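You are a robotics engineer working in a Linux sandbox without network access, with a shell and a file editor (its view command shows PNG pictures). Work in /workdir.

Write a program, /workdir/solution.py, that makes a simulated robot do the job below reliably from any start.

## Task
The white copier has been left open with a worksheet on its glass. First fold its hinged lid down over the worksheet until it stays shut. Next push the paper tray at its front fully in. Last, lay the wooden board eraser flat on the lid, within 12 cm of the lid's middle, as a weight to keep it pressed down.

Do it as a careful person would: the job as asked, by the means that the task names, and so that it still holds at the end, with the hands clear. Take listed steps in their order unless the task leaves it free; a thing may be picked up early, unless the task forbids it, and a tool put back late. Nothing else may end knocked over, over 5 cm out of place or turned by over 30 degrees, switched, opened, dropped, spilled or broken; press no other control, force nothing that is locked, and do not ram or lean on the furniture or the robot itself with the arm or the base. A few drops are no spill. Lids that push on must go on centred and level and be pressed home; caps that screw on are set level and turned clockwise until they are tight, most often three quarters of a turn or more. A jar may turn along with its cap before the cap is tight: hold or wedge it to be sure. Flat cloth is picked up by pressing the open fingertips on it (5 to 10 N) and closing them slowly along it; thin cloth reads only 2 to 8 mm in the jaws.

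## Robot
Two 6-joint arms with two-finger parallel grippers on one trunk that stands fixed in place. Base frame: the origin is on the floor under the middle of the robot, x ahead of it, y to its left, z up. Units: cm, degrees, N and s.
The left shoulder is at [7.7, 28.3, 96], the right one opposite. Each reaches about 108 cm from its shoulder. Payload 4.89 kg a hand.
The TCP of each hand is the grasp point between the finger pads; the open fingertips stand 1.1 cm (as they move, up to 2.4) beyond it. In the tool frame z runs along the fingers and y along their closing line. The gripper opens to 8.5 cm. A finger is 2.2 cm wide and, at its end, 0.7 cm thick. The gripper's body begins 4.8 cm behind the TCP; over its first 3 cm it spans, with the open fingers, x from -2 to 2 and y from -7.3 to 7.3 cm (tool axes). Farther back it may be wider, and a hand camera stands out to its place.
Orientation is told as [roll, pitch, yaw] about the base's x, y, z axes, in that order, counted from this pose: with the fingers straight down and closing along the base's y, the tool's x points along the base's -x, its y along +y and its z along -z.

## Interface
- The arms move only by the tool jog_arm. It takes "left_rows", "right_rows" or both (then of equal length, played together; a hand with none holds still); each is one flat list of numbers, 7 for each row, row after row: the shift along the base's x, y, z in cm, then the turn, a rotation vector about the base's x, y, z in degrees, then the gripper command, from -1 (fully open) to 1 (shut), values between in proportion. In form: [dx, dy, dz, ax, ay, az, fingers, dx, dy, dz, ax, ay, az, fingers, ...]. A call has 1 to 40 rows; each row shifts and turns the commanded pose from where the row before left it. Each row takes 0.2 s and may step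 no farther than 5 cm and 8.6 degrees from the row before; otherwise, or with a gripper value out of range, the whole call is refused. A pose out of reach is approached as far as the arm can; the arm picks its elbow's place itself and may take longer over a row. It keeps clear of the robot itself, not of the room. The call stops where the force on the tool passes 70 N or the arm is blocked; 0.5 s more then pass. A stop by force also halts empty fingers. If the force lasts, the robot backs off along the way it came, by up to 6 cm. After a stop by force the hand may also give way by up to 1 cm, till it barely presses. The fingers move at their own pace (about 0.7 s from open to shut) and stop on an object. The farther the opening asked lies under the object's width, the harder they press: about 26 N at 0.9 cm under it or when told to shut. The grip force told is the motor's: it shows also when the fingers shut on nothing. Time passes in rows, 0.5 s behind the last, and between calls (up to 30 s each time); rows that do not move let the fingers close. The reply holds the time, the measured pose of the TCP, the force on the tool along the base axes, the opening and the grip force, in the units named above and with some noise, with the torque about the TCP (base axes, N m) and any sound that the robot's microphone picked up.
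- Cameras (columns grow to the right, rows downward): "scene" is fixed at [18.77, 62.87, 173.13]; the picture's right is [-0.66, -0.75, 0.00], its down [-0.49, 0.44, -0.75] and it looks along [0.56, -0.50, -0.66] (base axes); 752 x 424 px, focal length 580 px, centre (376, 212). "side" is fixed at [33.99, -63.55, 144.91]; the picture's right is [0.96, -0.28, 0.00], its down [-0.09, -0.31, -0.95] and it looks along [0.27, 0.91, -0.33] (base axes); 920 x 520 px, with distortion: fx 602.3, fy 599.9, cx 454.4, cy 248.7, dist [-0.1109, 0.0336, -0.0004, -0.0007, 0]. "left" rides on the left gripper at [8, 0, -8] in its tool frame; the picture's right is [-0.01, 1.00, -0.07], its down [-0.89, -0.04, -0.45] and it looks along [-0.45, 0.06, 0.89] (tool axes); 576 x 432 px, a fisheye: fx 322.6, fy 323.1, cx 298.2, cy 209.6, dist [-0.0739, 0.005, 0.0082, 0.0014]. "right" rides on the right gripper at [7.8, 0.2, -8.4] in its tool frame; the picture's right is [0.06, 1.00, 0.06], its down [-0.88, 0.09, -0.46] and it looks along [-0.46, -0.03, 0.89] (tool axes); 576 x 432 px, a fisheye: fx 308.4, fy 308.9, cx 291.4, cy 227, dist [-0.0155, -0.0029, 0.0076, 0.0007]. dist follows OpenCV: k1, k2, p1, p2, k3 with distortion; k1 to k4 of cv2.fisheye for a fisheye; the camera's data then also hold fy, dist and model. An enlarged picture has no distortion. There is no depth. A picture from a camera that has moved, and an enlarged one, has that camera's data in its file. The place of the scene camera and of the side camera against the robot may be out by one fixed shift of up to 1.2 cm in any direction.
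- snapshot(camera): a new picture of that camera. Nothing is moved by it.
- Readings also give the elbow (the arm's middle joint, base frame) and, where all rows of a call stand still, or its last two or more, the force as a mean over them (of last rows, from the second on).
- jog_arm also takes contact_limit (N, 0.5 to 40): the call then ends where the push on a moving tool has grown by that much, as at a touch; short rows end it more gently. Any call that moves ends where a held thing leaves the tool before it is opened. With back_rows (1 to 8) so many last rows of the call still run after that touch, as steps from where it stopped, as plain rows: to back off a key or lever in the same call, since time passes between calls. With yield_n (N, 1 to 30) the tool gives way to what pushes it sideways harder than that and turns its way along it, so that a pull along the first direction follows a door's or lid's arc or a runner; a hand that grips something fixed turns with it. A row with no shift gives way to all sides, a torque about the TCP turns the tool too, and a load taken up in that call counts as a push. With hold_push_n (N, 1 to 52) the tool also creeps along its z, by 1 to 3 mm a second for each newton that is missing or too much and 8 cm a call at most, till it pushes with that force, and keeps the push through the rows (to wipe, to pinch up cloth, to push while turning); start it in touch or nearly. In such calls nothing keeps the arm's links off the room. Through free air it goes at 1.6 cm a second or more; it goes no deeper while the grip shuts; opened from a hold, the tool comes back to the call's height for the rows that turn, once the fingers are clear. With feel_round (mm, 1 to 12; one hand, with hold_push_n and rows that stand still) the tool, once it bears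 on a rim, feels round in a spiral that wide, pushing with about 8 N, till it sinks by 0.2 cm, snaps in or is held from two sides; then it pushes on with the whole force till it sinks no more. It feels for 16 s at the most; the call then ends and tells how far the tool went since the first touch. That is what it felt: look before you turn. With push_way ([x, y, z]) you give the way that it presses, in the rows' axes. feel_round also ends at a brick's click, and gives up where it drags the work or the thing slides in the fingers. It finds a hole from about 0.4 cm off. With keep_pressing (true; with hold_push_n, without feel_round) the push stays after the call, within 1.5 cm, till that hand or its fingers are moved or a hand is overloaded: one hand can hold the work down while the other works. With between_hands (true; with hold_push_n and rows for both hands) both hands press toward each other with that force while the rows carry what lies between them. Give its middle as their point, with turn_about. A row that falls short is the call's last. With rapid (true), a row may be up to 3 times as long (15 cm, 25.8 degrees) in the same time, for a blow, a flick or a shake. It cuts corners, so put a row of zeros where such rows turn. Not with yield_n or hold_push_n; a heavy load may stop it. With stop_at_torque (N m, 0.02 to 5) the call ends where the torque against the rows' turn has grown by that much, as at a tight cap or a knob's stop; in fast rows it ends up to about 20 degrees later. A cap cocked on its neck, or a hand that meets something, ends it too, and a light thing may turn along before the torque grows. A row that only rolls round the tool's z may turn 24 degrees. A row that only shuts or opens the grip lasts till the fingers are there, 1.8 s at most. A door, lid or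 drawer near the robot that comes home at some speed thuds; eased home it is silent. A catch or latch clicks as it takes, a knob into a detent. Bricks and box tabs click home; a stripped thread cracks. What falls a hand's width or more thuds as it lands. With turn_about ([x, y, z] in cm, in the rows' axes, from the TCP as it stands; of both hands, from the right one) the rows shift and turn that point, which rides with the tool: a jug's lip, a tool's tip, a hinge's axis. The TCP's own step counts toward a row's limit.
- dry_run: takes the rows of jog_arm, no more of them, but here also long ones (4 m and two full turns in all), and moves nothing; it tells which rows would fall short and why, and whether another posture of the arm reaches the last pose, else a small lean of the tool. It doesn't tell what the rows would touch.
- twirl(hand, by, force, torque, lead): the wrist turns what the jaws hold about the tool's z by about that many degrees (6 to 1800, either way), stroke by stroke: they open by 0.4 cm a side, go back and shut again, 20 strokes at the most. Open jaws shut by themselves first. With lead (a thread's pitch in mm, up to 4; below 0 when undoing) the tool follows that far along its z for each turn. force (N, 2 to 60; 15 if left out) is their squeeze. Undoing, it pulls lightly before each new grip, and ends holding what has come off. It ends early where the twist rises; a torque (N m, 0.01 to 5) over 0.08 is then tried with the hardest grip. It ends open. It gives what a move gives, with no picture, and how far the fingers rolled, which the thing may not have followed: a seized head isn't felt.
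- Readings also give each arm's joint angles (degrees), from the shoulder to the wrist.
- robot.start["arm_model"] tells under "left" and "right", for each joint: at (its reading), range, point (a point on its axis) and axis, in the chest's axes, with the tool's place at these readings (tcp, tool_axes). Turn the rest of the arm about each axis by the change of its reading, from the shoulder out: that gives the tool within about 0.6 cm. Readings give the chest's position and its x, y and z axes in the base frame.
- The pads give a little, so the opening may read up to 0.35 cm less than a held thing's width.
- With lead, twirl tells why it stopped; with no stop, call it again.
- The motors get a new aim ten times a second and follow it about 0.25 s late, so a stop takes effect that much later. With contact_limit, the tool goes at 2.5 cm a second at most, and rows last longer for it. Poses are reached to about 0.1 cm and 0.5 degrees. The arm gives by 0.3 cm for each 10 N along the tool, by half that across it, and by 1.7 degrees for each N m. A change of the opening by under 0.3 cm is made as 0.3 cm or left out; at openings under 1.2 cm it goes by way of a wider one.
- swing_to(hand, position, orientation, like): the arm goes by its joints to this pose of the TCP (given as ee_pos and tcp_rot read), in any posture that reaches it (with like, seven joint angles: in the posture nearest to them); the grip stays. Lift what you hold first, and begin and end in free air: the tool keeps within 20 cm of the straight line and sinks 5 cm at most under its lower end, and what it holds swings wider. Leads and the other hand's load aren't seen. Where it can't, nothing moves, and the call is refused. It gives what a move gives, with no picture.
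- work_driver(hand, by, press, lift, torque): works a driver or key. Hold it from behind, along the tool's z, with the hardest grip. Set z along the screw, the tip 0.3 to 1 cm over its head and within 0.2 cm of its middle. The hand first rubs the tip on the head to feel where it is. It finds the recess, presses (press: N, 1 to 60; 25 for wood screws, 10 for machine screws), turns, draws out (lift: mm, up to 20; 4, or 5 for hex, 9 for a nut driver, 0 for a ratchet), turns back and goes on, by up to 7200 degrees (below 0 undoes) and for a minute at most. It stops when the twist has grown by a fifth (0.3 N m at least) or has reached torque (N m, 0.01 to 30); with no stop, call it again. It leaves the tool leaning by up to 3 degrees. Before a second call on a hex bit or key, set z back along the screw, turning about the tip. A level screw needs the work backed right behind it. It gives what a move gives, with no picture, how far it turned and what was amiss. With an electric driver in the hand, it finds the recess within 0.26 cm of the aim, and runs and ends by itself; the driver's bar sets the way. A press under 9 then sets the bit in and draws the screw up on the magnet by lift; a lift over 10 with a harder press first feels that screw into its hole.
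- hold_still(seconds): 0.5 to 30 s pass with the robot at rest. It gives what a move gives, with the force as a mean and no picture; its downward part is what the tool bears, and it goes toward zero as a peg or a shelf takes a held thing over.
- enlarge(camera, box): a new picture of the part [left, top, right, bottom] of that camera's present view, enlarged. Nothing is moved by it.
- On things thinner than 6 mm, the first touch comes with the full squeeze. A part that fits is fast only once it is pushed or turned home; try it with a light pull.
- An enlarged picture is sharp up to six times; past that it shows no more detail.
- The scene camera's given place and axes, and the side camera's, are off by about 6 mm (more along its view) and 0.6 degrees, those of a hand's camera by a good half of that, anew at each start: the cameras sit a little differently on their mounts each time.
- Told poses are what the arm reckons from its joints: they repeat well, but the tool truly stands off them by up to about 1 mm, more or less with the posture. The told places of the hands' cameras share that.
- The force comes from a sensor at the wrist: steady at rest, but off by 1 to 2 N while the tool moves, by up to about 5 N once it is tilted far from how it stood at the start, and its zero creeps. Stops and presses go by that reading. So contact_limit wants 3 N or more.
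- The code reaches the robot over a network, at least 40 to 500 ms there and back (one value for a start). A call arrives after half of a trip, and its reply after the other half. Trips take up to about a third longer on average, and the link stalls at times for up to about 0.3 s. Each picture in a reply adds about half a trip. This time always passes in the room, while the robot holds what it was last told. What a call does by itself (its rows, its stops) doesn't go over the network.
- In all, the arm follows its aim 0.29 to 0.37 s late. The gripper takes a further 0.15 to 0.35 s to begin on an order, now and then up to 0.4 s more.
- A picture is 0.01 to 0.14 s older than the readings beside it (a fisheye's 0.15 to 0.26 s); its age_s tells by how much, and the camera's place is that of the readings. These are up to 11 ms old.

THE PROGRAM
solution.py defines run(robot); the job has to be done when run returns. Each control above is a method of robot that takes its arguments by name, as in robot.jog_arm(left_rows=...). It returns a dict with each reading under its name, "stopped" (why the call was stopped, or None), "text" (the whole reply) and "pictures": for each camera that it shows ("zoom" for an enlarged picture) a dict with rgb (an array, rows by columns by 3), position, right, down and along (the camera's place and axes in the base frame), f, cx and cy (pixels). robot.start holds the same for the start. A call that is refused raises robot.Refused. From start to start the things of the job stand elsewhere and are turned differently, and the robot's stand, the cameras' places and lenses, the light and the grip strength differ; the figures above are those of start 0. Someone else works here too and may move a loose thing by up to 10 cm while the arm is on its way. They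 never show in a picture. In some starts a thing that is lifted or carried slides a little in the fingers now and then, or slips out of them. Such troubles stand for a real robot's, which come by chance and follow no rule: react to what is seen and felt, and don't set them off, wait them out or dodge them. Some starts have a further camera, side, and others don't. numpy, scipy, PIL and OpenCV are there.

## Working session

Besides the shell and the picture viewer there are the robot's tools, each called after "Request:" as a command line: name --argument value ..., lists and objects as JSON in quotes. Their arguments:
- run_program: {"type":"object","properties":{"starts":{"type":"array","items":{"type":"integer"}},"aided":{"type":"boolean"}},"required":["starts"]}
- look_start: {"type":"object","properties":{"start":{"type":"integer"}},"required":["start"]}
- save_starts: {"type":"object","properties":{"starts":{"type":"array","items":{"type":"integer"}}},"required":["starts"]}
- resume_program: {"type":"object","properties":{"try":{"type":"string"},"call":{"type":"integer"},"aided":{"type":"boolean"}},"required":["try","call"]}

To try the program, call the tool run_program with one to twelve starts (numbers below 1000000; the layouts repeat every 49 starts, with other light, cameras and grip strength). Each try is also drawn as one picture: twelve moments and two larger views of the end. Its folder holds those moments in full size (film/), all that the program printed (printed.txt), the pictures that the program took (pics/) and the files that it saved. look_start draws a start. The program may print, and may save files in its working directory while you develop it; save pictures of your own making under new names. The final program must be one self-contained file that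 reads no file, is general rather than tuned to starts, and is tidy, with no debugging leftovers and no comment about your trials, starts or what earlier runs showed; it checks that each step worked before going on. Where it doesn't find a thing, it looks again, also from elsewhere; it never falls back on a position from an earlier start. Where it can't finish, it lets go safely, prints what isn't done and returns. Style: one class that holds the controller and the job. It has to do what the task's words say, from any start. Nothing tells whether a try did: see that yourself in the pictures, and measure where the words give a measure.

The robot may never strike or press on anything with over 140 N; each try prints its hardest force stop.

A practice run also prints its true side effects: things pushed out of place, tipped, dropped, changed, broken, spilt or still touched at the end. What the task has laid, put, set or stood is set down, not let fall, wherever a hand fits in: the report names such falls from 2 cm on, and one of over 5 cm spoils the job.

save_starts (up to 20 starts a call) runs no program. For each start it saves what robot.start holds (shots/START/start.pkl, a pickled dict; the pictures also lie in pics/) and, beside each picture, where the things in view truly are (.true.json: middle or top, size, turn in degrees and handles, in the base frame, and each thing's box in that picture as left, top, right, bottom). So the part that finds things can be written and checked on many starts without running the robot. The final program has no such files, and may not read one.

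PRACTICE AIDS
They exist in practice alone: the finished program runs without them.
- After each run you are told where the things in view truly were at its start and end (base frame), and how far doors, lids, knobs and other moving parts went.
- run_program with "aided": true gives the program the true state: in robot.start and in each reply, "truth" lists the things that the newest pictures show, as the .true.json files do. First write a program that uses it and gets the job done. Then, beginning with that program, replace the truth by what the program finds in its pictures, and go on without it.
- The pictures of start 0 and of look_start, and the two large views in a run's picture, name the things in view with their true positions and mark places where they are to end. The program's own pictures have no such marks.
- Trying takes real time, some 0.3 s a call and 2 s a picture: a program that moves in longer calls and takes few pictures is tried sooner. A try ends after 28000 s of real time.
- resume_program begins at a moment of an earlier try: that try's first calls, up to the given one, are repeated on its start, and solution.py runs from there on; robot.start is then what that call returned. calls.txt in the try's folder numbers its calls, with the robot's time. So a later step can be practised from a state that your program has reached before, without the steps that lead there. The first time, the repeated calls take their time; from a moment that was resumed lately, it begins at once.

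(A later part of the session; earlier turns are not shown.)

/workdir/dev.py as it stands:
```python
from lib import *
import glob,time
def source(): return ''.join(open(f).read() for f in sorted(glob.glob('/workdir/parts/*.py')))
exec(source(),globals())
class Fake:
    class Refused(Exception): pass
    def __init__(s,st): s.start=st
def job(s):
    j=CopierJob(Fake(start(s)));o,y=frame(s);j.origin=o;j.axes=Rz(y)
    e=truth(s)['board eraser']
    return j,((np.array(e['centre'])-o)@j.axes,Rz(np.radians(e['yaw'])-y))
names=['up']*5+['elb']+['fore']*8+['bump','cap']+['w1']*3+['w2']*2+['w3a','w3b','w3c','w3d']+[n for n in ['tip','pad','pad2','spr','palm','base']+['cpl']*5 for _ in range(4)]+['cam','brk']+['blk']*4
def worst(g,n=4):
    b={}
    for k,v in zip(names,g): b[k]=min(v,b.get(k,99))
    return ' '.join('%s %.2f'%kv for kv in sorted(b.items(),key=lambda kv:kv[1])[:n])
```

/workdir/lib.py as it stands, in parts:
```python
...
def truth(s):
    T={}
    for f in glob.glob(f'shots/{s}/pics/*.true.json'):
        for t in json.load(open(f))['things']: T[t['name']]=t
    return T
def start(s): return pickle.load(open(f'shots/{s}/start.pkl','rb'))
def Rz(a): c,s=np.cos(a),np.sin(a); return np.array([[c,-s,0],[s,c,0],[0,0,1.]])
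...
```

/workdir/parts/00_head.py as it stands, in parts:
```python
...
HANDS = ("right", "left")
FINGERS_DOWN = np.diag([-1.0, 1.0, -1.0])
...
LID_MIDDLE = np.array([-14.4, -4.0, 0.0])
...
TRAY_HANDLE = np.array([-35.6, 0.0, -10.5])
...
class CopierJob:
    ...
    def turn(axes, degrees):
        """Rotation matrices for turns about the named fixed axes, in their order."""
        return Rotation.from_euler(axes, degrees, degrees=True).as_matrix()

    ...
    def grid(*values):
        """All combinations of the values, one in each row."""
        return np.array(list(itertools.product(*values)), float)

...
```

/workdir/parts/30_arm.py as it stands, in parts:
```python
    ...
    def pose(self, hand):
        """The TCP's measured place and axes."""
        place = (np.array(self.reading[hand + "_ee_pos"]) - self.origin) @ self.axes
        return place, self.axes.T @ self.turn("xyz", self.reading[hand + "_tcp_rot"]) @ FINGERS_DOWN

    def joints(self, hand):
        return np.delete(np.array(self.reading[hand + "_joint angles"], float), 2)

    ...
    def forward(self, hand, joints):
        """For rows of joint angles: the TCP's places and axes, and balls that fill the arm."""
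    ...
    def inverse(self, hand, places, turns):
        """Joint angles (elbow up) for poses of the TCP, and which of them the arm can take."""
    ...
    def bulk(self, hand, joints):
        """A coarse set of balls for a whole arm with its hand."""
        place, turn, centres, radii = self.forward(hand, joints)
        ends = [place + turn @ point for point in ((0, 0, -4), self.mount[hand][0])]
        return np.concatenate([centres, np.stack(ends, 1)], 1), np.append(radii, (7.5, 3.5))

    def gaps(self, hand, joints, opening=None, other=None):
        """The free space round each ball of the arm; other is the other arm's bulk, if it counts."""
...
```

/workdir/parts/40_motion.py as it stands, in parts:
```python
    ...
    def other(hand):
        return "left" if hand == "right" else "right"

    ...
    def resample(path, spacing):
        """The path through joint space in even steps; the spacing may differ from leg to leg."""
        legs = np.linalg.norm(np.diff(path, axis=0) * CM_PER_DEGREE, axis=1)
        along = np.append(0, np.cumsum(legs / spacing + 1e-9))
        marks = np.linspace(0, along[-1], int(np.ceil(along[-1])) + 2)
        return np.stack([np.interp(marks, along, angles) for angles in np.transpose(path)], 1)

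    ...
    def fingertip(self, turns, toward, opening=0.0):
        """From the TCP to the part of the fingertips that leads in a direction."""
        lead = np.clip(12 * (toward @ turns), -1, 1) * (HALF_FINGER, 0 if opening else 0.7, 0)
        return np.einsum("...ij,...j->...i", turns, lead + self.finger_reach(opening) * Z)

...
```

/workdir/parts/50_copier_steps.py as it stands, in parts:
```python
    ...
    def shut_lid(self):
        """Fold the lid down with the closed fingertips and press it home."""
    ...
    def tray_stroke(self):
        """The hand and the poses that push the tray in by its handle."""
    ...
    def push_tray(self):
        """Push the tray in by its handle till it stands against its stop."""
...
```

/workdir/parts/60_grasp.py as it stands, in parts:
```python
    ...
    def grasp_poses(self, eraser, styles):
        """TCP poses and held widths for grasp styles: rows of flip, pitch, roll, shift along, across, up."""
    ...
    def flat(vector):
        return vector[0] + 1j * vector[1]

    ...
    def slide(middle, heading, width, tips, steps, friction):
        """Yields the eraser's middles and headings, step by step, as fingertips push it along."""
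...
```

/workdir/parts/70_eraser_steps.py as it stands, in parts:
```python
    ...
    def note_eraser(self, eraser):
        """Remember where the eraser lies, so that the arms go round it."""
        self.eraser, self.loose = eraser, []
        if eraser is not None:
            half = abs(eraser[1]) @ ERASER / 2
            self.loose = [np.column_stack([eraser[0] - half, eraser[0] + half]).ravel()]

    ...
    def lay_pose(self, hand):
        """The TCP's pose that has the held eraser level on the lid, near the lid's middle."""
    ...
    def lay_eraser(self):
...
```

```bash
cd /workdir && cat > sim.py <<'E'
"""Offline kinematic stand-in: runs the planning of the whole job with true places."""
from dev import *
from multiprocessing import Pool
import traceback
def yaw(e): return (np.degrees(np.arctan2(e[1][1,0],e[1][0,0]))+90)%180-90
class Sim(CopierJob):
    def setpose(s,h,p,R):
        s.reading=dict(s.reading);q,ok=s.inverse(h,p,R)
        s.reading[h+'_ee_pos']=s.axes@p+s.origin
        s.reading[h+'_tcp_rot']=Rotation.from_matrix(s.axes@R@FINGERS_DOWN.T).as_euler('xyz',degrees=True)
        s.reading[h+'_joint angles']=np.insert(q[0],2,0)
    def jog(s,h,places,turns,check=False,**o):
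        turns=np.broadcast_to(turns,(len(places),3,3));s.t+=.2*len(places)+.8
        for p,R in zip(places,turns):
            if h in s.held and 'contact_limit' in o and p[1]>-20 and (p+R@s.held[h][0])[2]<1.65: return 'touch'
            s.setpose(h,p,R)
        if check:
            g=s.gaps(h,s.inverse(h,places,turns)[0],other=s.bulk(s.other(h),s.joints(s.other(h))))
            if g.min()<s.least[0]: s.least=(g.min(),s.phase,worst(g.min(0),1))
    def set_jaws(s,h,op,rows=1):
        s.asked[h]=op;s.opening[h]=op if not s.span or op>s.span else s.span
    def press_home(s,h,way,home):
        p,R=s.pose(h);s.setpose(h,p+way*(home-(p+s.fingertip(R,way))@way),R);s.out+=' '+h[0];return 0.
    def fit_copier(s,*a,**k): pass
    def see_eraser(s,c=None): s.note_eraser(s.E)
    find_eraser=see_eraser
    def see_held(s,h): pass
    def hover(s,*a):
        sp,s.span=s.span,0;r=super().hover(*a);s.span=sp;return r
    def nudge(s,h,st,a,b):
        s.phase='nudge';s.out+=' |%s %s %.0fcm|'%(h[0],st.round(0).astype(int).tolist(),abs(b-a));super().nudge(h,st,a,b);e=s.E;r=s.r
        N=int(abs(b-a)/.1);g=s.slide(s.flat(e[0])+r.normal(0,.2)+1j*r.normal(0,.2),s.flat(e[1][:,0]),4.6,np.array([a]),np.array([(b-a)/N]),r.uniform(.1,.6))
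        for _ in range(N): m,hd=next(g)
        s.E=(np.array([m[0].real,m[0].imag,-10.5]),Rz(np.angle(hd[0])));s.see_eraser()
    def best_grasp(s,e):
        g=super().best_grasp(e);s.out+=' (%.1f %.1f %.0f) m%.2f r%.2f'%(*e[0][:2],yaw(e),g[0],g[1]);return g
    def pick(s,h,st,op):
        s.phase='pick';s.out+=' PICK %s %s'%(h[0],st.round(1).tolist());s.span=s.grasp_poses(s.eraser,st[None])[2][0];return super().pick(h,st,op)
    def lay(s,h):
        s.phase='lay';p,R=s.lay_pose(h);s.E=(p+R@s.held[h][0],R@s.held[h][1]);super().lay(h);s.span=0;s.out+=' LAID %.0f'%np.linalg.norm((s.E[0]-LID_MIDDLE)[:2])
def one(a):
    s,k=a;_,e=job(s);j=Sim(Fake(start(s)));j.origin,j.axes=_.origin,_.axes;r=j.r=np.random.default_rng(100*s+k);t=time.process_time()
    while k:
        e=(np.array([r.uniform(-22,-10),r.uniform(-31.5,-26),-10.5]),Rz(r.uniform(0,np.pi)))
        if e[0][1]+5.5*abs(e[1][1,0])+2.3*abs(e[1][0,0])<-22.8: break
    T=truth(s);j.lid_angle=T['copier lid']['now'];j.tray_out=T['copier paper tray']['now']
    j.E=e;j.span=0;j.t=0;j.out='%d/%d'%(s,k);j.least=(9,'','')
    try:
        j.phase='lid';j.shut_lid();j.phase='tray';j.push_tray();j.lay_eraser()
    except RuntimeError as x: j.out+=' FAIL %s %s'%(j.phase,x)
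    except Exception: j.out+=traceback.format_exc()
    return j.out+' least %.2f %s %s'%j.least+' cpu %.0fs t %.0f'%(time.process_time()-t,j.t)
if __name__=='__main__':
  S=eval(sys.argv[1]);K=eval(sys.argv[2]) if len(sys.argv)>2 else [0]
  with Pool(2) as p:
    for o in p.imap(one,[(s,k) for k in K for s in S]): print(o,flush=True)
E
OMP_NUM_THREADS=1 python sim.py "range(36)"
```

```text
0/0 l r (-18.7 -29.1 43) m1.43 r2.29 PICK l [180.0, 10.0, 7.0, 0.5, 0.0, 0.0] LAID 0 least 1.82 pick tip 1.82 cpu 2s t 60
1/0 r l (-20.6 -29.0 56) m1.42 r2.20 PICK r [0.0, 0.0, -7.0, -1.3, 0.0, 0.0] LAID 0 least 1.33 tray cpl 1.33 cpu 2s t 67
2/0 r l (-21.5 -29.1 1) m1.21 r1.44 PICK r [0.0, -22.0, 4.0, -0.5, 0.0, 0.0] LAID 0 least 1.21 tray up 1.21 cpu 2s t 66
3/0 l r (-20.2 -28.9 16) m1.35 r1.92 PICK l [0.0, 22.0, -5.0, 0.0, 0.0, 0.0] LAID 0 least 1.93 lay w3a 1.93 cpu 2s t 63
4/0 r l (-14.2 -28.9 -43) m1.16 r1.37 PICK r [180.0, -14.0, 2.0, 1.8, 0.0, 0.0] LAID 0 least 1.42 pick cap 1.42 cpu 2s t 61
5/0 r r (-11.5 -29.1 -2) m-0.78 r-0.12 |r [30, -20, -25] 8cm| (-17.5 -29.1 -29) m0.72 r1.20 PICK r [0.0, -24.0, -3.5, 3.6, -1.0, 0.0] LAID 0 least 1.22 nudge cap 1.22 cpu 5s t 82
6/0 l r (-11.5 -26.8 -16) m0.19 r1.19 |l [-120, -20, -32] 9cm| (-14.1 -30.5 -62) m1.49 r2.20 PICK l [180.0, -2.0, -1.0, -0.5, 0.0, 0.0] LAID 0 least 1.05 nudge tip 1.05 cpu 5s t 85
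7/0 r l (-14.6 -29.2 73) m1.40 r2.14 PICK r [0.0, 8.0, -3.0, -1.8, 0.0, 0.0] LAID 0 least 1.66 lay cap 1.66 cpu 2s t 60
8/0 r r (-17.9 -28.8 87) m0.73 r1.01 PICK r [180.0, -16.0, -2.0, 2.3, 0.0, 0.5] LAID 8 least 0.75 pick tip 0.75 cpu 2s t 67
9/0 l r (-11.1 -31.8 1) m-2.93 r-0.78 |r [-150, -20, -21] 2cm| (-10.7 -31.3 -5) m-2.83 r-0.85 FAIL nudge no hand fits in beside the eraser least 0.76 nudge bump 0.76 cpu 5s t 51
10/0 r r (-12.0 -29.7 -3) m-0.79 r-0.00 |r [0, -20, -24] 8cm| (-16.8 -29.7 -32) m0.80 r1.16 PICK r [0.0, 16.0, 9.0, -3.6, 0.0, 0.0] LAID 2 least 1.22 pick cpl 1.22 cpu 5s t 89
11/0 r l (-20.6 -26.9 12) m0.72 r1.21 PICK r [0.0, -44.0, 10.0, -3.1, 0.0, 0.0] LAID 0 least 0.94 tray up 0.94 cpu 2s t 72
12/0 l r (-15.6 -26.3 6) m-1.77 r-0.36 |l [-120, -40, -28] 9cm| (-23.4 -27.3 21) m1.16 r2.21 PICK l [0.0, -36.0, -5.0, -3.1, 0.0, 0.0] LAID 0 least 0.69 pick cpl 0.69 cpu 6s t 93
13/0 r r (-17.9 -29.9 78) m1.07 r1.22 PICK r [0.0, 18.0, 2.0, -2.3, 0.0, 0.0] LAID 4 least 1.24 pick bump 1.24 cpu 3s t 69
14/0 r FAIL tray neither arm reaches there least 4.52 lid tip 4.52 cpu 1s t 14
15/0 l r (-21.7 -28.1 -32) m0.95 r1.67 PICK r [0.0, -16.0, 4.0, 3.1, -1.0, 0.0] LAID 4 least 1.39 lay cap 1.84 cpu 3s t 66
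16/0 r r (-11.5 -30.0 -27) m0.57 r1.06 PICK r [0.0, -32.0, -5.5, 3.1, -1.0, 0.0] LAID 0 least 1.13 pick cpl 1.13 cpu 3s t 63
17/0 r r (-16.6 -29.9 -32) m0.71 r1.16 PICK r [0.0, 24.0, 7.5, -4.1, 0.0, 0.0] LAID 0 least 1.25 pick cpl 1.25 cpu 3s t 62
18/0 l r (-22.0 -31.0 16) m1.11 r1.40 PICK r [0.0, -14.0, -11.0, 0.0, 0.0, 0.0] LAID 7 least 1.40 pick cpl 1.40 cpu 2s t 67
19/0 r l (-18.3 -30.3 11) m1.33 r1.75 PICK r [0.0, 12.0, 4.0, 0.5, 0.0, 0.0] LAID 0 least 1.02 pick w1 1.02 cpu 2s t 77
20/0 r r (-16.9 -27.8 -14) m-1.87 r-0.46 |r [30, 0, -23] 8cm| (-18.4 -27.1 -22) m-1.70 r-0.34 |r [-90, -60, -23] 3cm| (-16.5 -28.0 -19) m-1.42 r-0.25 |r [30, 0, -23] 6cm| (-19.9 -27.5 -39) m0.13 r0.73 |r [-90, -60, -23] 4cm| (-16.9 -28.5 -38) m0.45 r1.03 |r [-60, -40, -24] 2cm| (-16.2 -28.3 -45) m0.56 r0.87 PICK r [0.0, 16.0, 6.0, -3.6, 0.0, 0.0] LAID 4 least 0.59 pick bump 0.59 cpu 12s t 170
21/0 r r (-9.1 -29.2 -89) m0.41 r1.83 PICK r [180.0, -10.0, 23.5, 1.8, 0.0, 0.0] LAID 0 least 1.83 lay cap 2.03 cpu 6s t 60
22/0 r l (-13.1 -27.6 -8) m-1.01 r-0.17 |r [-120, -20, -27] 8cm| (-20.1 -28.3 1) m0.64 r0.88 PICK r [0.0, -38.0, 6.0, -1.8, 0.0, 0.0] LAID 0 least 0.89 pick cap 0.89 cpu 7s t 88
23/0 r r (-15.8 -30.8 5) m0.40 r0.59 |r [0, 0, -24] 9cm| (-22.2 -31.1 -27) m1.10 r1.25 PICK r [0.0, -18.0, -7.0, 1.3, 0.0, 0.0] LAID 0 least 1.46 pick cpl 1.46 cpu 6s t 79
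24/0 r r (-18.1 -28.6 43) m-1.60 r-0.12 |r [0, -20, -20] 6cm| (-20.4 -27.0 15) m0.46 r1.66 |l [-150, -30, -25] 4cm| (-21.1 -26.0 2) m-0.98 r0.24 PICK l [0.0, -52.0, 11.0, -4.1, -1.0, 0.0] LAID 0 least 0.33 nudge cpl 0.33 cpu 7s t 107
25/0 r l (-12.1 -29.6 -72) m1.27 r2.22 PICK r [0.0, 14.0, 4.0, -3.1, 0.0, 0.0] LAID 0 least 1.73 lay cap 1.73 cpu 2s t 61
26/0 r l (-16.6 -27.2 22) m0.91 r1.20 PICK r [0.0, -18.0, -0.5, -3.6, 0.0, 0.0] LAID 0 least 0.43 lay cap 1.07 cpu 2s t 73
27/0 l r (-20.1 -28.9 -36) m1.02 r1.65 PICK r [0.0, 24.0, -8.0, -3.1, 0.0, 0.0] LAID 4 least 1.48 lay cap 1.76 cpu 2s t 70
28/0 l r (-13.9 -30.9 39) m1.21 r2.08 PICK l [0.0, 0.0, -14.0, -1.3, 0.0, 0.0] LAID 0 least 1.49 pick tip 1.49 cpu 2s t 66
29/0 r r (-17.9 -28.9 38) m1.09 r1.49 PICK r [0.0, -6.0, -11.0, -1.8, 0.0, 0.0] LAID 2 least 1.50 pick cpl 1.50 cpu 3s t 61
30/0 r r (-15.9 -26.9 9) m-2.65 r-0.98 |r [-150, -50, -25] 7cm| (-11.8 -26.9 30) m-0.90 r-0.02 |r [30, -10, -25] 2cm| (-11.4 -26.8 31) m-0.83 r0.12 PICK r [0.0, 6.0, -7.0, -4.1, -1.0, 0.0] LAID 0 least 0.12 pick cpl 0.12 cpu 7s t 110
31/0 r l (-19.6 -29.9 6) m1.26 r1.63 PICK r [0.0, -26.0, -2.5, 0.0, 0.0, 0.0] LAID 0 least 1.27 tray up 1.27 cpu 2s t 63
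32/0 r r (-13.6 -28.3 6) m-2.21 r-0.78 |r [-150, -30, -24] 9cm| (-19.1 -28.4 -31) m0.07 r0.65 |r [-90, -60, -23] 3cm| (-17.3 -29.7 -31) m0.54 r0.97 PICK r [180.0, -24.0, -7.0, 4.1, 0.0, 0.0] LAID 7 least 0.30 nudge cpl 0.30 cpu 7s t 113
33/0 r r (-16.2 -30.3 4) m1.17 r1.43 PICK r [0.0, -26.0, -5.5, -0.5, 0.0, 0.0] LAID 0 least 1.43 pick cpl 1.43 cpu 2s t 64
34/0 r l (-17.0 -27.4 10) m0.36 r0.78 |r [-90, -10, -28] 8cm| (-23.3 -29.1 30) m1.26 r1.59 PICK r [0.0, -4.0, -4.5, -1.3, 0.0, 0.0] LAID 0 least -0.74 nudge w1 -0.74 cpu 6s t 102
35/0 l r (-15.1 -27.0 15) m0.91 r1.27 PICK l [0.0, -38.0, 10.0, -1.8, 0.0, 0.0] LAID 0 least 1.36 pick w2 1.36 cpu 2s t 64
```

```bash
cd /workdir && cat > t.py <<'E'
from sim import *
for s in (14,11,2,31):
    j,e=job(s);T=truth(s);j.tray_out=T['copier paper tray']['now'];print(s,[(h,(j.base[h]-j.origin)@j.axes) for h in HANDS],j.tray_out)
    def bs(strokes,toward,least):
        o=[]
        for hand,(tips,turns,d) in itertools.product(HANDS,strokes):
            places=tips-j.fingertip(turns,toward);q,ok=j.inverse(hand,places,turns)
            if ok.all():
                g=j.gaps(hand,q,0.);o.append((g.min(),hand,d,worst(g.min(0),3),g.min(1),Rotation.from_matrix(turns[0]@FINGERS_DOWN).as_euler('zyz',degrees=True)))
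        for x in sorted(o,key=lambda x:-x[0])[:4]: print('  ',x)
    j.best_stroke=bs;j.tray_stroke()
_plan=Sim.plan
def plan(s,h,goal,*a,**k):
    p=_plan(s,h,goal,*a,**k);print(s.phase,h,'ends',worst(s.gaps(h,p[0])[0],1),worst(s.gaps(h,p[-1])[0],1),'path',worst(s.gaps(h,s.resample(p,.7)).min(0),1),s.forward(h,goal)[0]);return p
Sim.plan=plan
print(one((34,0)))
E
OMP_NUM_THREADS=1 python t.py
```

```text
14 [('right', array([-76.1 ,  -5.66,   4.12])), ('left', array([-81.35,  78.18,   4.12]))] 10.0
   (np.float64(0.1519608497619629), 'left', np.float64(2.3), 'up 0.15 pad 0.22 cam 0.36', array([0.15, 0.63, 1.45, 2.61, 1.65, 0.22]), array([ 90.,  35., 120.]))
   (np.float64(0.1519608497619629), 'left', np.float64(2.3), 'up 0.15 pad 0.22 pad2 0.86', array([0.15, 0.63, 1.45, 2.61, 2.7 , 0.22]), array([-90.,  35., 120.]))
   (np.float64(0.15153932571411133), 'left', np.float64(2.233012701892219), 'up 0.15 tip 0.17 pad 0.44', array([0.15, 0.63, 1.28, 2.19, 2.64, 0.17]), array([ 60.,  25., 120.]))
   (np.float64(0.15153932571411133), 'left', np.float64(2.233012701892219), 'up 0.15 tip 0.17 pad 0.44', array([0.15, 0.63, 1.28, 2.19, 2.64, 0.17]), array([-120.,   25.,  120.]))
11 [('right', array([-81.45,  -5.83,   4.6 ])), ('left', array([-90.31,  77.7 ,   4.6 ]))] 11.63
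   (np.float64(0.7340397882461548), 'left', np.float64(2.05), 'cpl 0.73 tip 0.78 pad2 0.93', array([0.94, 2.15, 3.66, 4.46, 3.  , 0.73]), array([ 30.,  45., 120.]))
   (np.float64(0.7340397882461548), 'left', np.float64(2.05), 'cpl 0.73 tip 0.78 pad2 0.93', array([0.94, 2.15, 3.66, 4.46, 3.  , 0.73]), array([-150.,   45.,  120.]))
   (np.float64(0.3962451100349426), 'left', np.float64(2.3), 'pad 0.40 up 0.96 pad2 0.99', array([0.96, 2.18, 3.7 , 4.47, 2.99, 0.4 ]), array([-90.,  45., 120.]))
   (np.float64(0.22496991157531737), 'left', np.float64(2.0), 'pad 0.22 cam 0.54 pad2 0.86', array([1.04, 2.26, 3.61, 3.94, 1.53, 0.22]), array([ 90.,  50., 120.]))
2 [('right', array([-87.99,  -4.11,   4.  ])), ('left', array([-78.13,  79.31,   4.  ]))] 9.52
   (np.float64(0.9456927061080933), 'left', np.float64(1.5), 'pad 0.95 tip 1.20 cpl 1.21', array([1.21, 2.02, 3.12, 4.3 , 2.61, 0.95]), array([-180.,   45.,  135.]))
   (np.float64(0.7340397882461548), 'left', np.float64(1.45), 'cpl 0.73 tip 0.78 pad2 0.93', array([1.14, 3.77, 4.88, 5.12, 2.58, 0.73]), array([ 30.,  75., 120.]))
   (np.float64(0.7340397882461548), 'left', np.float64(1.75), 'cpl 0.73 tip 0.78 pad2 0.93', array([2.11, 3.93, 5.06, 5.15, 2.6 , 0.73]), array([ 30.,  60., 120.]))
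   (np.float64(0.7340397882461548), 'left', np.float64(2.05), 'cpl 0.73 tip 0.78 pad2 0.93', array([2.96, 4.11, 5.31, 5.18, 2.63, 0.73]), array([ 30.,  45., 120.]))
31 [('right', array([-84.91,  -8.45,   4.4 ])), ('left', array([-75.01,  74.97,   4.4 ]))] 8.53
   (np.float64(0.9456927061080933), 'left', np.float64(1.5), 'pad 0.95 tip 1.20 cpl 1.21', array([1.27, 1.82, 1.27, 1.79, 2.44, 0.95]), array([-180.,   45.,  135.]))
   (np.float64(0.7493667602539062), 'left', np.float64(1.2), 'up 0.75 pad 0.83 tip 1.20', array([0.75, 0.8 , 1.07, 1.65, 2.34, 0.83]), array([180.,  35., 150.]))
   (np.float64(0.7493667602539062), 'left', np.float64(1.2), 'up 0.75 pad 0.83 tip 1.20', array([0.75, 0.8 , 1.07, 1.65, 2.34, 0.83]), array([  0.,  35., 150.]))
   (np.float64(0.7340397882461548), 'left', np.float64(2.05), 'cpl 0.73 tip 0.78 pad2 0.93', array([2.98, 3.97, 4.56, 4.8 , 2.46, 0.73]), array([ 30.,  45., 120.]))
lid right ends up 7.01 spr 3.97 path spr 3.97 [[-11.44  -4.    26.53]]
tray right ends tip 7.00 up 7.01 path tip 7.00 [[-72.78   5.6   47.17]]
tray left ends up 7.01 up 1.08 path up 1.08 [[-51.93   0.54  -9.65]]
nudge left ends w1 -1.02 up 7.01 path w1 -1.02 [[-66.86  33.27  18.15]]
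nudge right ends up 7.01 cap 1.15 path cap 1.15 [[-10.04 -25.32  -3.81]]
pick right ends cap 1.85 cpl 1.63 path cpl 1.63 [[-24.73 -29.48  -4.68]]
lay right ends cap 1.84 tip 4.08 path cap 1.64 [[-15.71  -4.63   6.54]]
34/0 r l (-17.0 -27.4 10) m0.36 r0.78 |r [-90, -10, -28] 8cm| (-23.3 -29.1 30) m1.26 r1.59 PICK r [0.0, -4.0, -4.5, -1.3, 0.0, 0.0] LAID 0 least -0.74 nudge w1 -0.74 cpu 6s t 102
```

```bash
cd /workdir && cat > t.py <<'E'
from sim import *
for s in (14,11,2,31,34,22):
    j,e=job(s);T=truth(s);out=T['copier paper tray']['now'];print(s,[(h,(j.base[h]-j.origin)@j.axes) for h in HANDS],out)
    left=np.linspace(1,0,6);j.tray_out=-3;o=[]
    G=j.grid(range(-150,181,30),(15,35,50,65,80,95),(20,35,50,65),range(-75,76,15),(-3,0,3))
    sp,s0,s1,yw,asd=G.T[...,None]
    sl=s1+(s0-s1)*left
    turns=j.turn('zyz',np.stack(np.broadcast_arrays(sp,sl-90,yw),-1).reshape(-1,3))@FINGERS_DOWN
    tips=(TRAY_HANDLE-left[:,None]*(out+3)*X+asd[...,None]*Y).reshape(-1,3)
    pl=tips-j.fingertip(turns,X)
    for h in HANDS:
        q,ok=j.inverse(h,pl,turns);ok=ok.reshape(-1,6).all(1)
        if not ok.any(): print(h,'none');continue
        g=j.gaps(h,q.reshape(-1,6,6)[ok].reshape(-1,6),0.).reshape(ok.sum(),6,-1)
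        m=np.minimum(g.min((1,2)),1)+.1*np.minimum(g[:,:,:25].min((1,2)),4)-abs(G[ok][:,3])/500
        for i in np.argsort(-m)[:3]: print('  ',h,G[ok][i],worst(g[i].min(0),3),'%.1f'%g[i,:,:25].min(),q.reshape(-1,6,6)[ok][i][[0,-1]].round().tolist())
print(truth(14)['copier paper tray'])
E
OMP_NUM_THREADS=1 python t.py
```

```text
14 [('right', array([-76.1 ,  -5.66,   4.12])), ('left', array([-81.35,  78.18,   4.12]))] 10.0
right none
   left [ 30.  95.  50. -30.   3.] pad 0.46 up 0.66 tip 0.73 0.7 [[61.0, 55.0, 52.0, 103.0, 88.0, 57.0], [59.0, 55.0, 76.0, 167.0, 106.0, 50.0]]
   left [-150.   95.   50.  -30.    3.] pad 0.46 up 0.66 tip 0.73 0.7 [[61.0, 55.0, 52.0, 103.0, 88.0, -123.0], [59.0, 55.0, 76.0, 167.0, 106.0, -130.0]]
   left [  0.  95.  20. -45.   3.] up 0.48 pad 0.83 cpl 1.12 0.5 [[61.0, 55.0, 52.0, 102.0, 89.0, 12.0], [56.0, 66.0, 83.0, 219.0, 97.0, 3.0]]
11 [('right', array([-81.45,  -5.83,   4.6 ])), ('left', array([-90.31,  77.7 ,   4.6 ]))] 11.63
   right [-60.  15.  50.  75.  -3.] pad2 -0.01 pad 0.12 cpl 0.28 6.3 [[-74.0, 22.0, 144.0, 94.0, 54.0, -109.0], [-43.0, 13.0, 135.0, 130.0, 53.0, -58.0]]
   right [120.  15.  50.  75.  -3.] pad2 -0.01 pad 0.12 cpl 0.28 6.3 [[-74.0, 22.0, 144.0, 94.0, 54.0, 71.0], [-43.0, 13.0, 135.0, 130.0, 53.0, 122.0]]
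   right [90. 15. 20. 75. -3.] spr 0.08 pad 0.15 pad2 0.25 2.3 [[-74.0, 24.0, 143.0, 96.0, 54.0, 101.0], [-53.0, 28.0, 128.0, 101.0, 37.0, 119.0]]
   left [  0.  95.  20. -30.   3.] pad 0.94 tip 1.20 up 1.20 1.2 [[59.0, 60.0, 42.0, 98.0, 88.0, 23.0], [58.0, 71.0, 69.0, 208.0, 110.0, 8.0]]
   left [  0.  95.  20. -45.   3.] pad 0.83 cpl 1.12 pad2 1.17 1.6 [[59.0, 60.0, 43.0, 98.0, 89.0, 8.0], [52.0, 69.0, 74.0, 214.0, 91.0, 0.0]]
   left [  0.  95.  20. -45.   0.] pad 0.83 cpl 1.12 pad2 1.17 1.3 [[60.0, 66.0, 31.0, 92.0, 89.0, 9.0], [54.0, 71.0, 68.0, 210.0, 93.0, 1.0]]
2 [('right', array([-87.99,  -4.11,   4.  ])), ('left', array([-78.13,  79.31,   4.  ]))] 9.52
   right [180.  95.  20. -30.   3.] pad 0.94 tip 1.20 pad2 1.75 4.9 [[-4.0, 4.0, 135.0, 134.0, 88.0, -161.0], [17.0, 57.0, 133.0, 255.0, 128.0, -164.0]]
   right [  0.  95.  20. -30.   3.] pad 0.94 tip 1.20 pad2 1.75 4.9 [[-4.0, 4.0, 135.0, 134.0, 88.0, 19.0], [17.0, 57.0, 133.0, 255.0, 128.0, 16.0]]
   right [180.  95.  35. -30.   0.] pad 0.61 tip 1.20 pad2 1.44 7.0 [[-8.0, 3.0, 135.0, 134.0, 89.0, -165.0], [9.0, 43.0, 140.0, 233.0, 116.0, -160.0]]
   left [180.  95.  20. -30.   3.] pad 0.94 tip 1.20 pad2 1.75 3.3 [[52.0, 55.0, 52.0, 103.0, 88.0, -151.0], [54.0, 68.0, 77.0, 211.0, 119.0, -168.0]]
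   left [  0.  95.  20. -30.   3.] pad 0.94 tip 1.20 pad2 1.75 3.3 [[52.0, 55.0, 52.0, 103.0, 88.0, 29.0], [54.0, 68.0, 77.0, 211.0, 119.0, 12.0]]
   left [  0.  95.  20. -30.   0.] pad 0.94 tip 1.20 pad2 1.75 2.9 [[53.0, 60.0, 42.0, 98.0, 87.0, 30.0], [56.0, 70.0, 70.0, 207.0, 120.0, 12.0]]
31 [('right', array([-84.91,  -8.45,   4.4 ])), ('left', array([-75.01,  74.97,   4.4 ]))] 8.53
   right [180.  95.  35. -30.   3.] pad 0.61 tip 1.20 pad2 1.44 4.1 [[2.0, 3.0, 137.0, 135.0, 88.0, -155.0], [22.0, 42.0, 140.0, 227.0, 126.0, -150.0]]
   right [  0.  95.  35. -30.   3.] pad 0.61 tip 1.20 pad2 1.44 4.1 [[2.0, 3.0, 137.0, 135.0, 88.0, 25.0], [22.0, 42.0, 140.0, 227.0, 126.0, 30.0]]
   right [ 30.  95.  35. -45.  -3.] tip 0.64 pad 0.65 pad2 1.13 6.9 [[-9.0, 1.0, 139.0, 136.0, 88.0, -0.0], [18.0, 39.0, 139.0, 216.0, 133.0, 11.0]]
   left [  0.  95.  20. -30.   3.] pad 0.94 tip 1.20 pad2 1.75 2.6 [[52.0, 48.0, 66.0, 110.0, 88.0, 29.0], [55.0, 64.0, 87.0, 219.0, 120.0, 12.0]]
   left [180.  95.  20. -30.   3.] pad 0.94 tip 1.20 pad2 1.75 2.6 [[52.0, 48.0, 66.0, 110.0, 88.0, -151.0], [55.0, 64.0, 87.0, 219.0, 120.0, -168.0]]
   left [  0.  95.  20. -45.   3.] pad 0.83 cpl 1.12 pad2 1.17 4.2 [[52.0, 48.0, 66.0, 109.0, 89.0, 14.0], [49.0, 62.0, 94.0, 226.0, 100.0, 4.0]]
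34 [('right', array([-85.03, -11.56,   4.71])), ('left', array([-77.71,  72.12,   4.71]))] 10.0
   right [180.  95.  35. -30.   3.] pad 0.61 tip 1.20 pad2 1.44 4.4 [[5.0, 3.0, 138.0, 136.0, 88.0, -150.0], [25.0, 42.0, 137.0, 221.0, 129.0, -145.0]]
   right [180.  95.  35. -30.   0.] pad 0.61 tip 1.20 pad2 1.44 4.5 [[0.0, 2.0, 139.0, 136.0, 88.0, -155.0], [21.0, 43.0, 139.0, 227.0, 126.0, -150.0]]
   right [  0.  80.  35. -30.   3.] pad 0.61 tip 1.20 pad2 1.44 4.4 [[11.0, 2.0, 145.0, 156.0, 96.0, 36.0], [25.0, 42.0, 137.0, 221.0, 129.0, 35.0]]
   left [  0.  95.  20. -30.   3.] pad 0.94 tip 1.20 pad2 1.75 3.3 [[52.0, 45.0, 71.0, 112.0, 88.0, 27.0], [53.0, 64.0, 91.0, 222.0, 116.0, 10.0]]
   left [180.  95.  20. -30.   3.] pad 0.94 tip 1.20 pad2 1.75 3.3 [[52.0, 45.0, 71.0, 112.0, 88.0, -153.0], [53.0, 64.0, 91.0, 222.0, 116.0, -170.0]]
   left [180.  95.  20. -30.   0.] pad 0.94 tip 1.20 pad2 1.75 2.9 [[53.0, 49.0, 64.0, 109.0, 88.0, -152.0], [55.0, 65.0, 85.0, 218.0, 118.0, -169.0]]
22 [('right', array([-75.98, -19.15,   3.12])), ('left', array([-82.17,  64.62,   3.12]))] 8.6
   right [ 30.  95.  50. -30.   3.] pad 0.46 tip 0.73 pad2 1.25 7.0 [[9.0, -4.0, 141.0, 134.0, 87.0, 14.0], [26.0, 21.0, 141.0, 184.0, 124.0, 23.0]]
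   right [ 30.  95.  50. -30.   0.] pad 0.46 tip 0.73 pad2 1.25 7.0 [[4.0, -7.0, 143.0, 133.0, 87.0, 8.0], [22.0, 20.0, 145.0, 190.0, 122.0, 19.0]]
   right [-150.   80.   50.  -30.    3.] pad 0.46 tip 0.73 pad2 1.25 7.0 [[18.0, -4.0, 146.0, 148.0, 98.0, -158.0], [26.0, 21.0, 141.0, 184.0, 124.0, -157.0]]
   left [  0.  95.  20. -45.   3.] pad 0.83 cpl 1.12 pad2 1.17 3.5 [[54.0, 39.0, 80.0, 114.0, 90.0, 5.0], [47.0, 58.0, 106.0, 233.0, 88.0, -1.0]]
   left [  0.  80.  20. -45.   3.] pad 0.83 cpl 1.12 pad2 1.17 3.2 [[55.0, 34.0, 95.0, 139.0, 91.0, 5.0], [47.0, 58.0, 106.0, 233.0, 88.0, -1.0]]
   left [  0.  95.  20. -45.   0.] pad 0.83 cpl 1.12 pad2 1.17 3.0 [[56.0, 42.0, 74.0, 112.0, 89.0, 6.0], [49.0, 59.0, 101.0, 230.0, 90.0, 0.0]]
{'name': 'copier paper tray', 'centre': [53.1, -39.3, 80.7], 'handles': [[37.6, -38.3, 81.3]], 'moves': 'slides', 'axis': [-1.0, 0.06, 0.0], 'now': 10.0, 'shut_open': [0.0, 22.0], 'box': [82, 71, 203, 176]}
```

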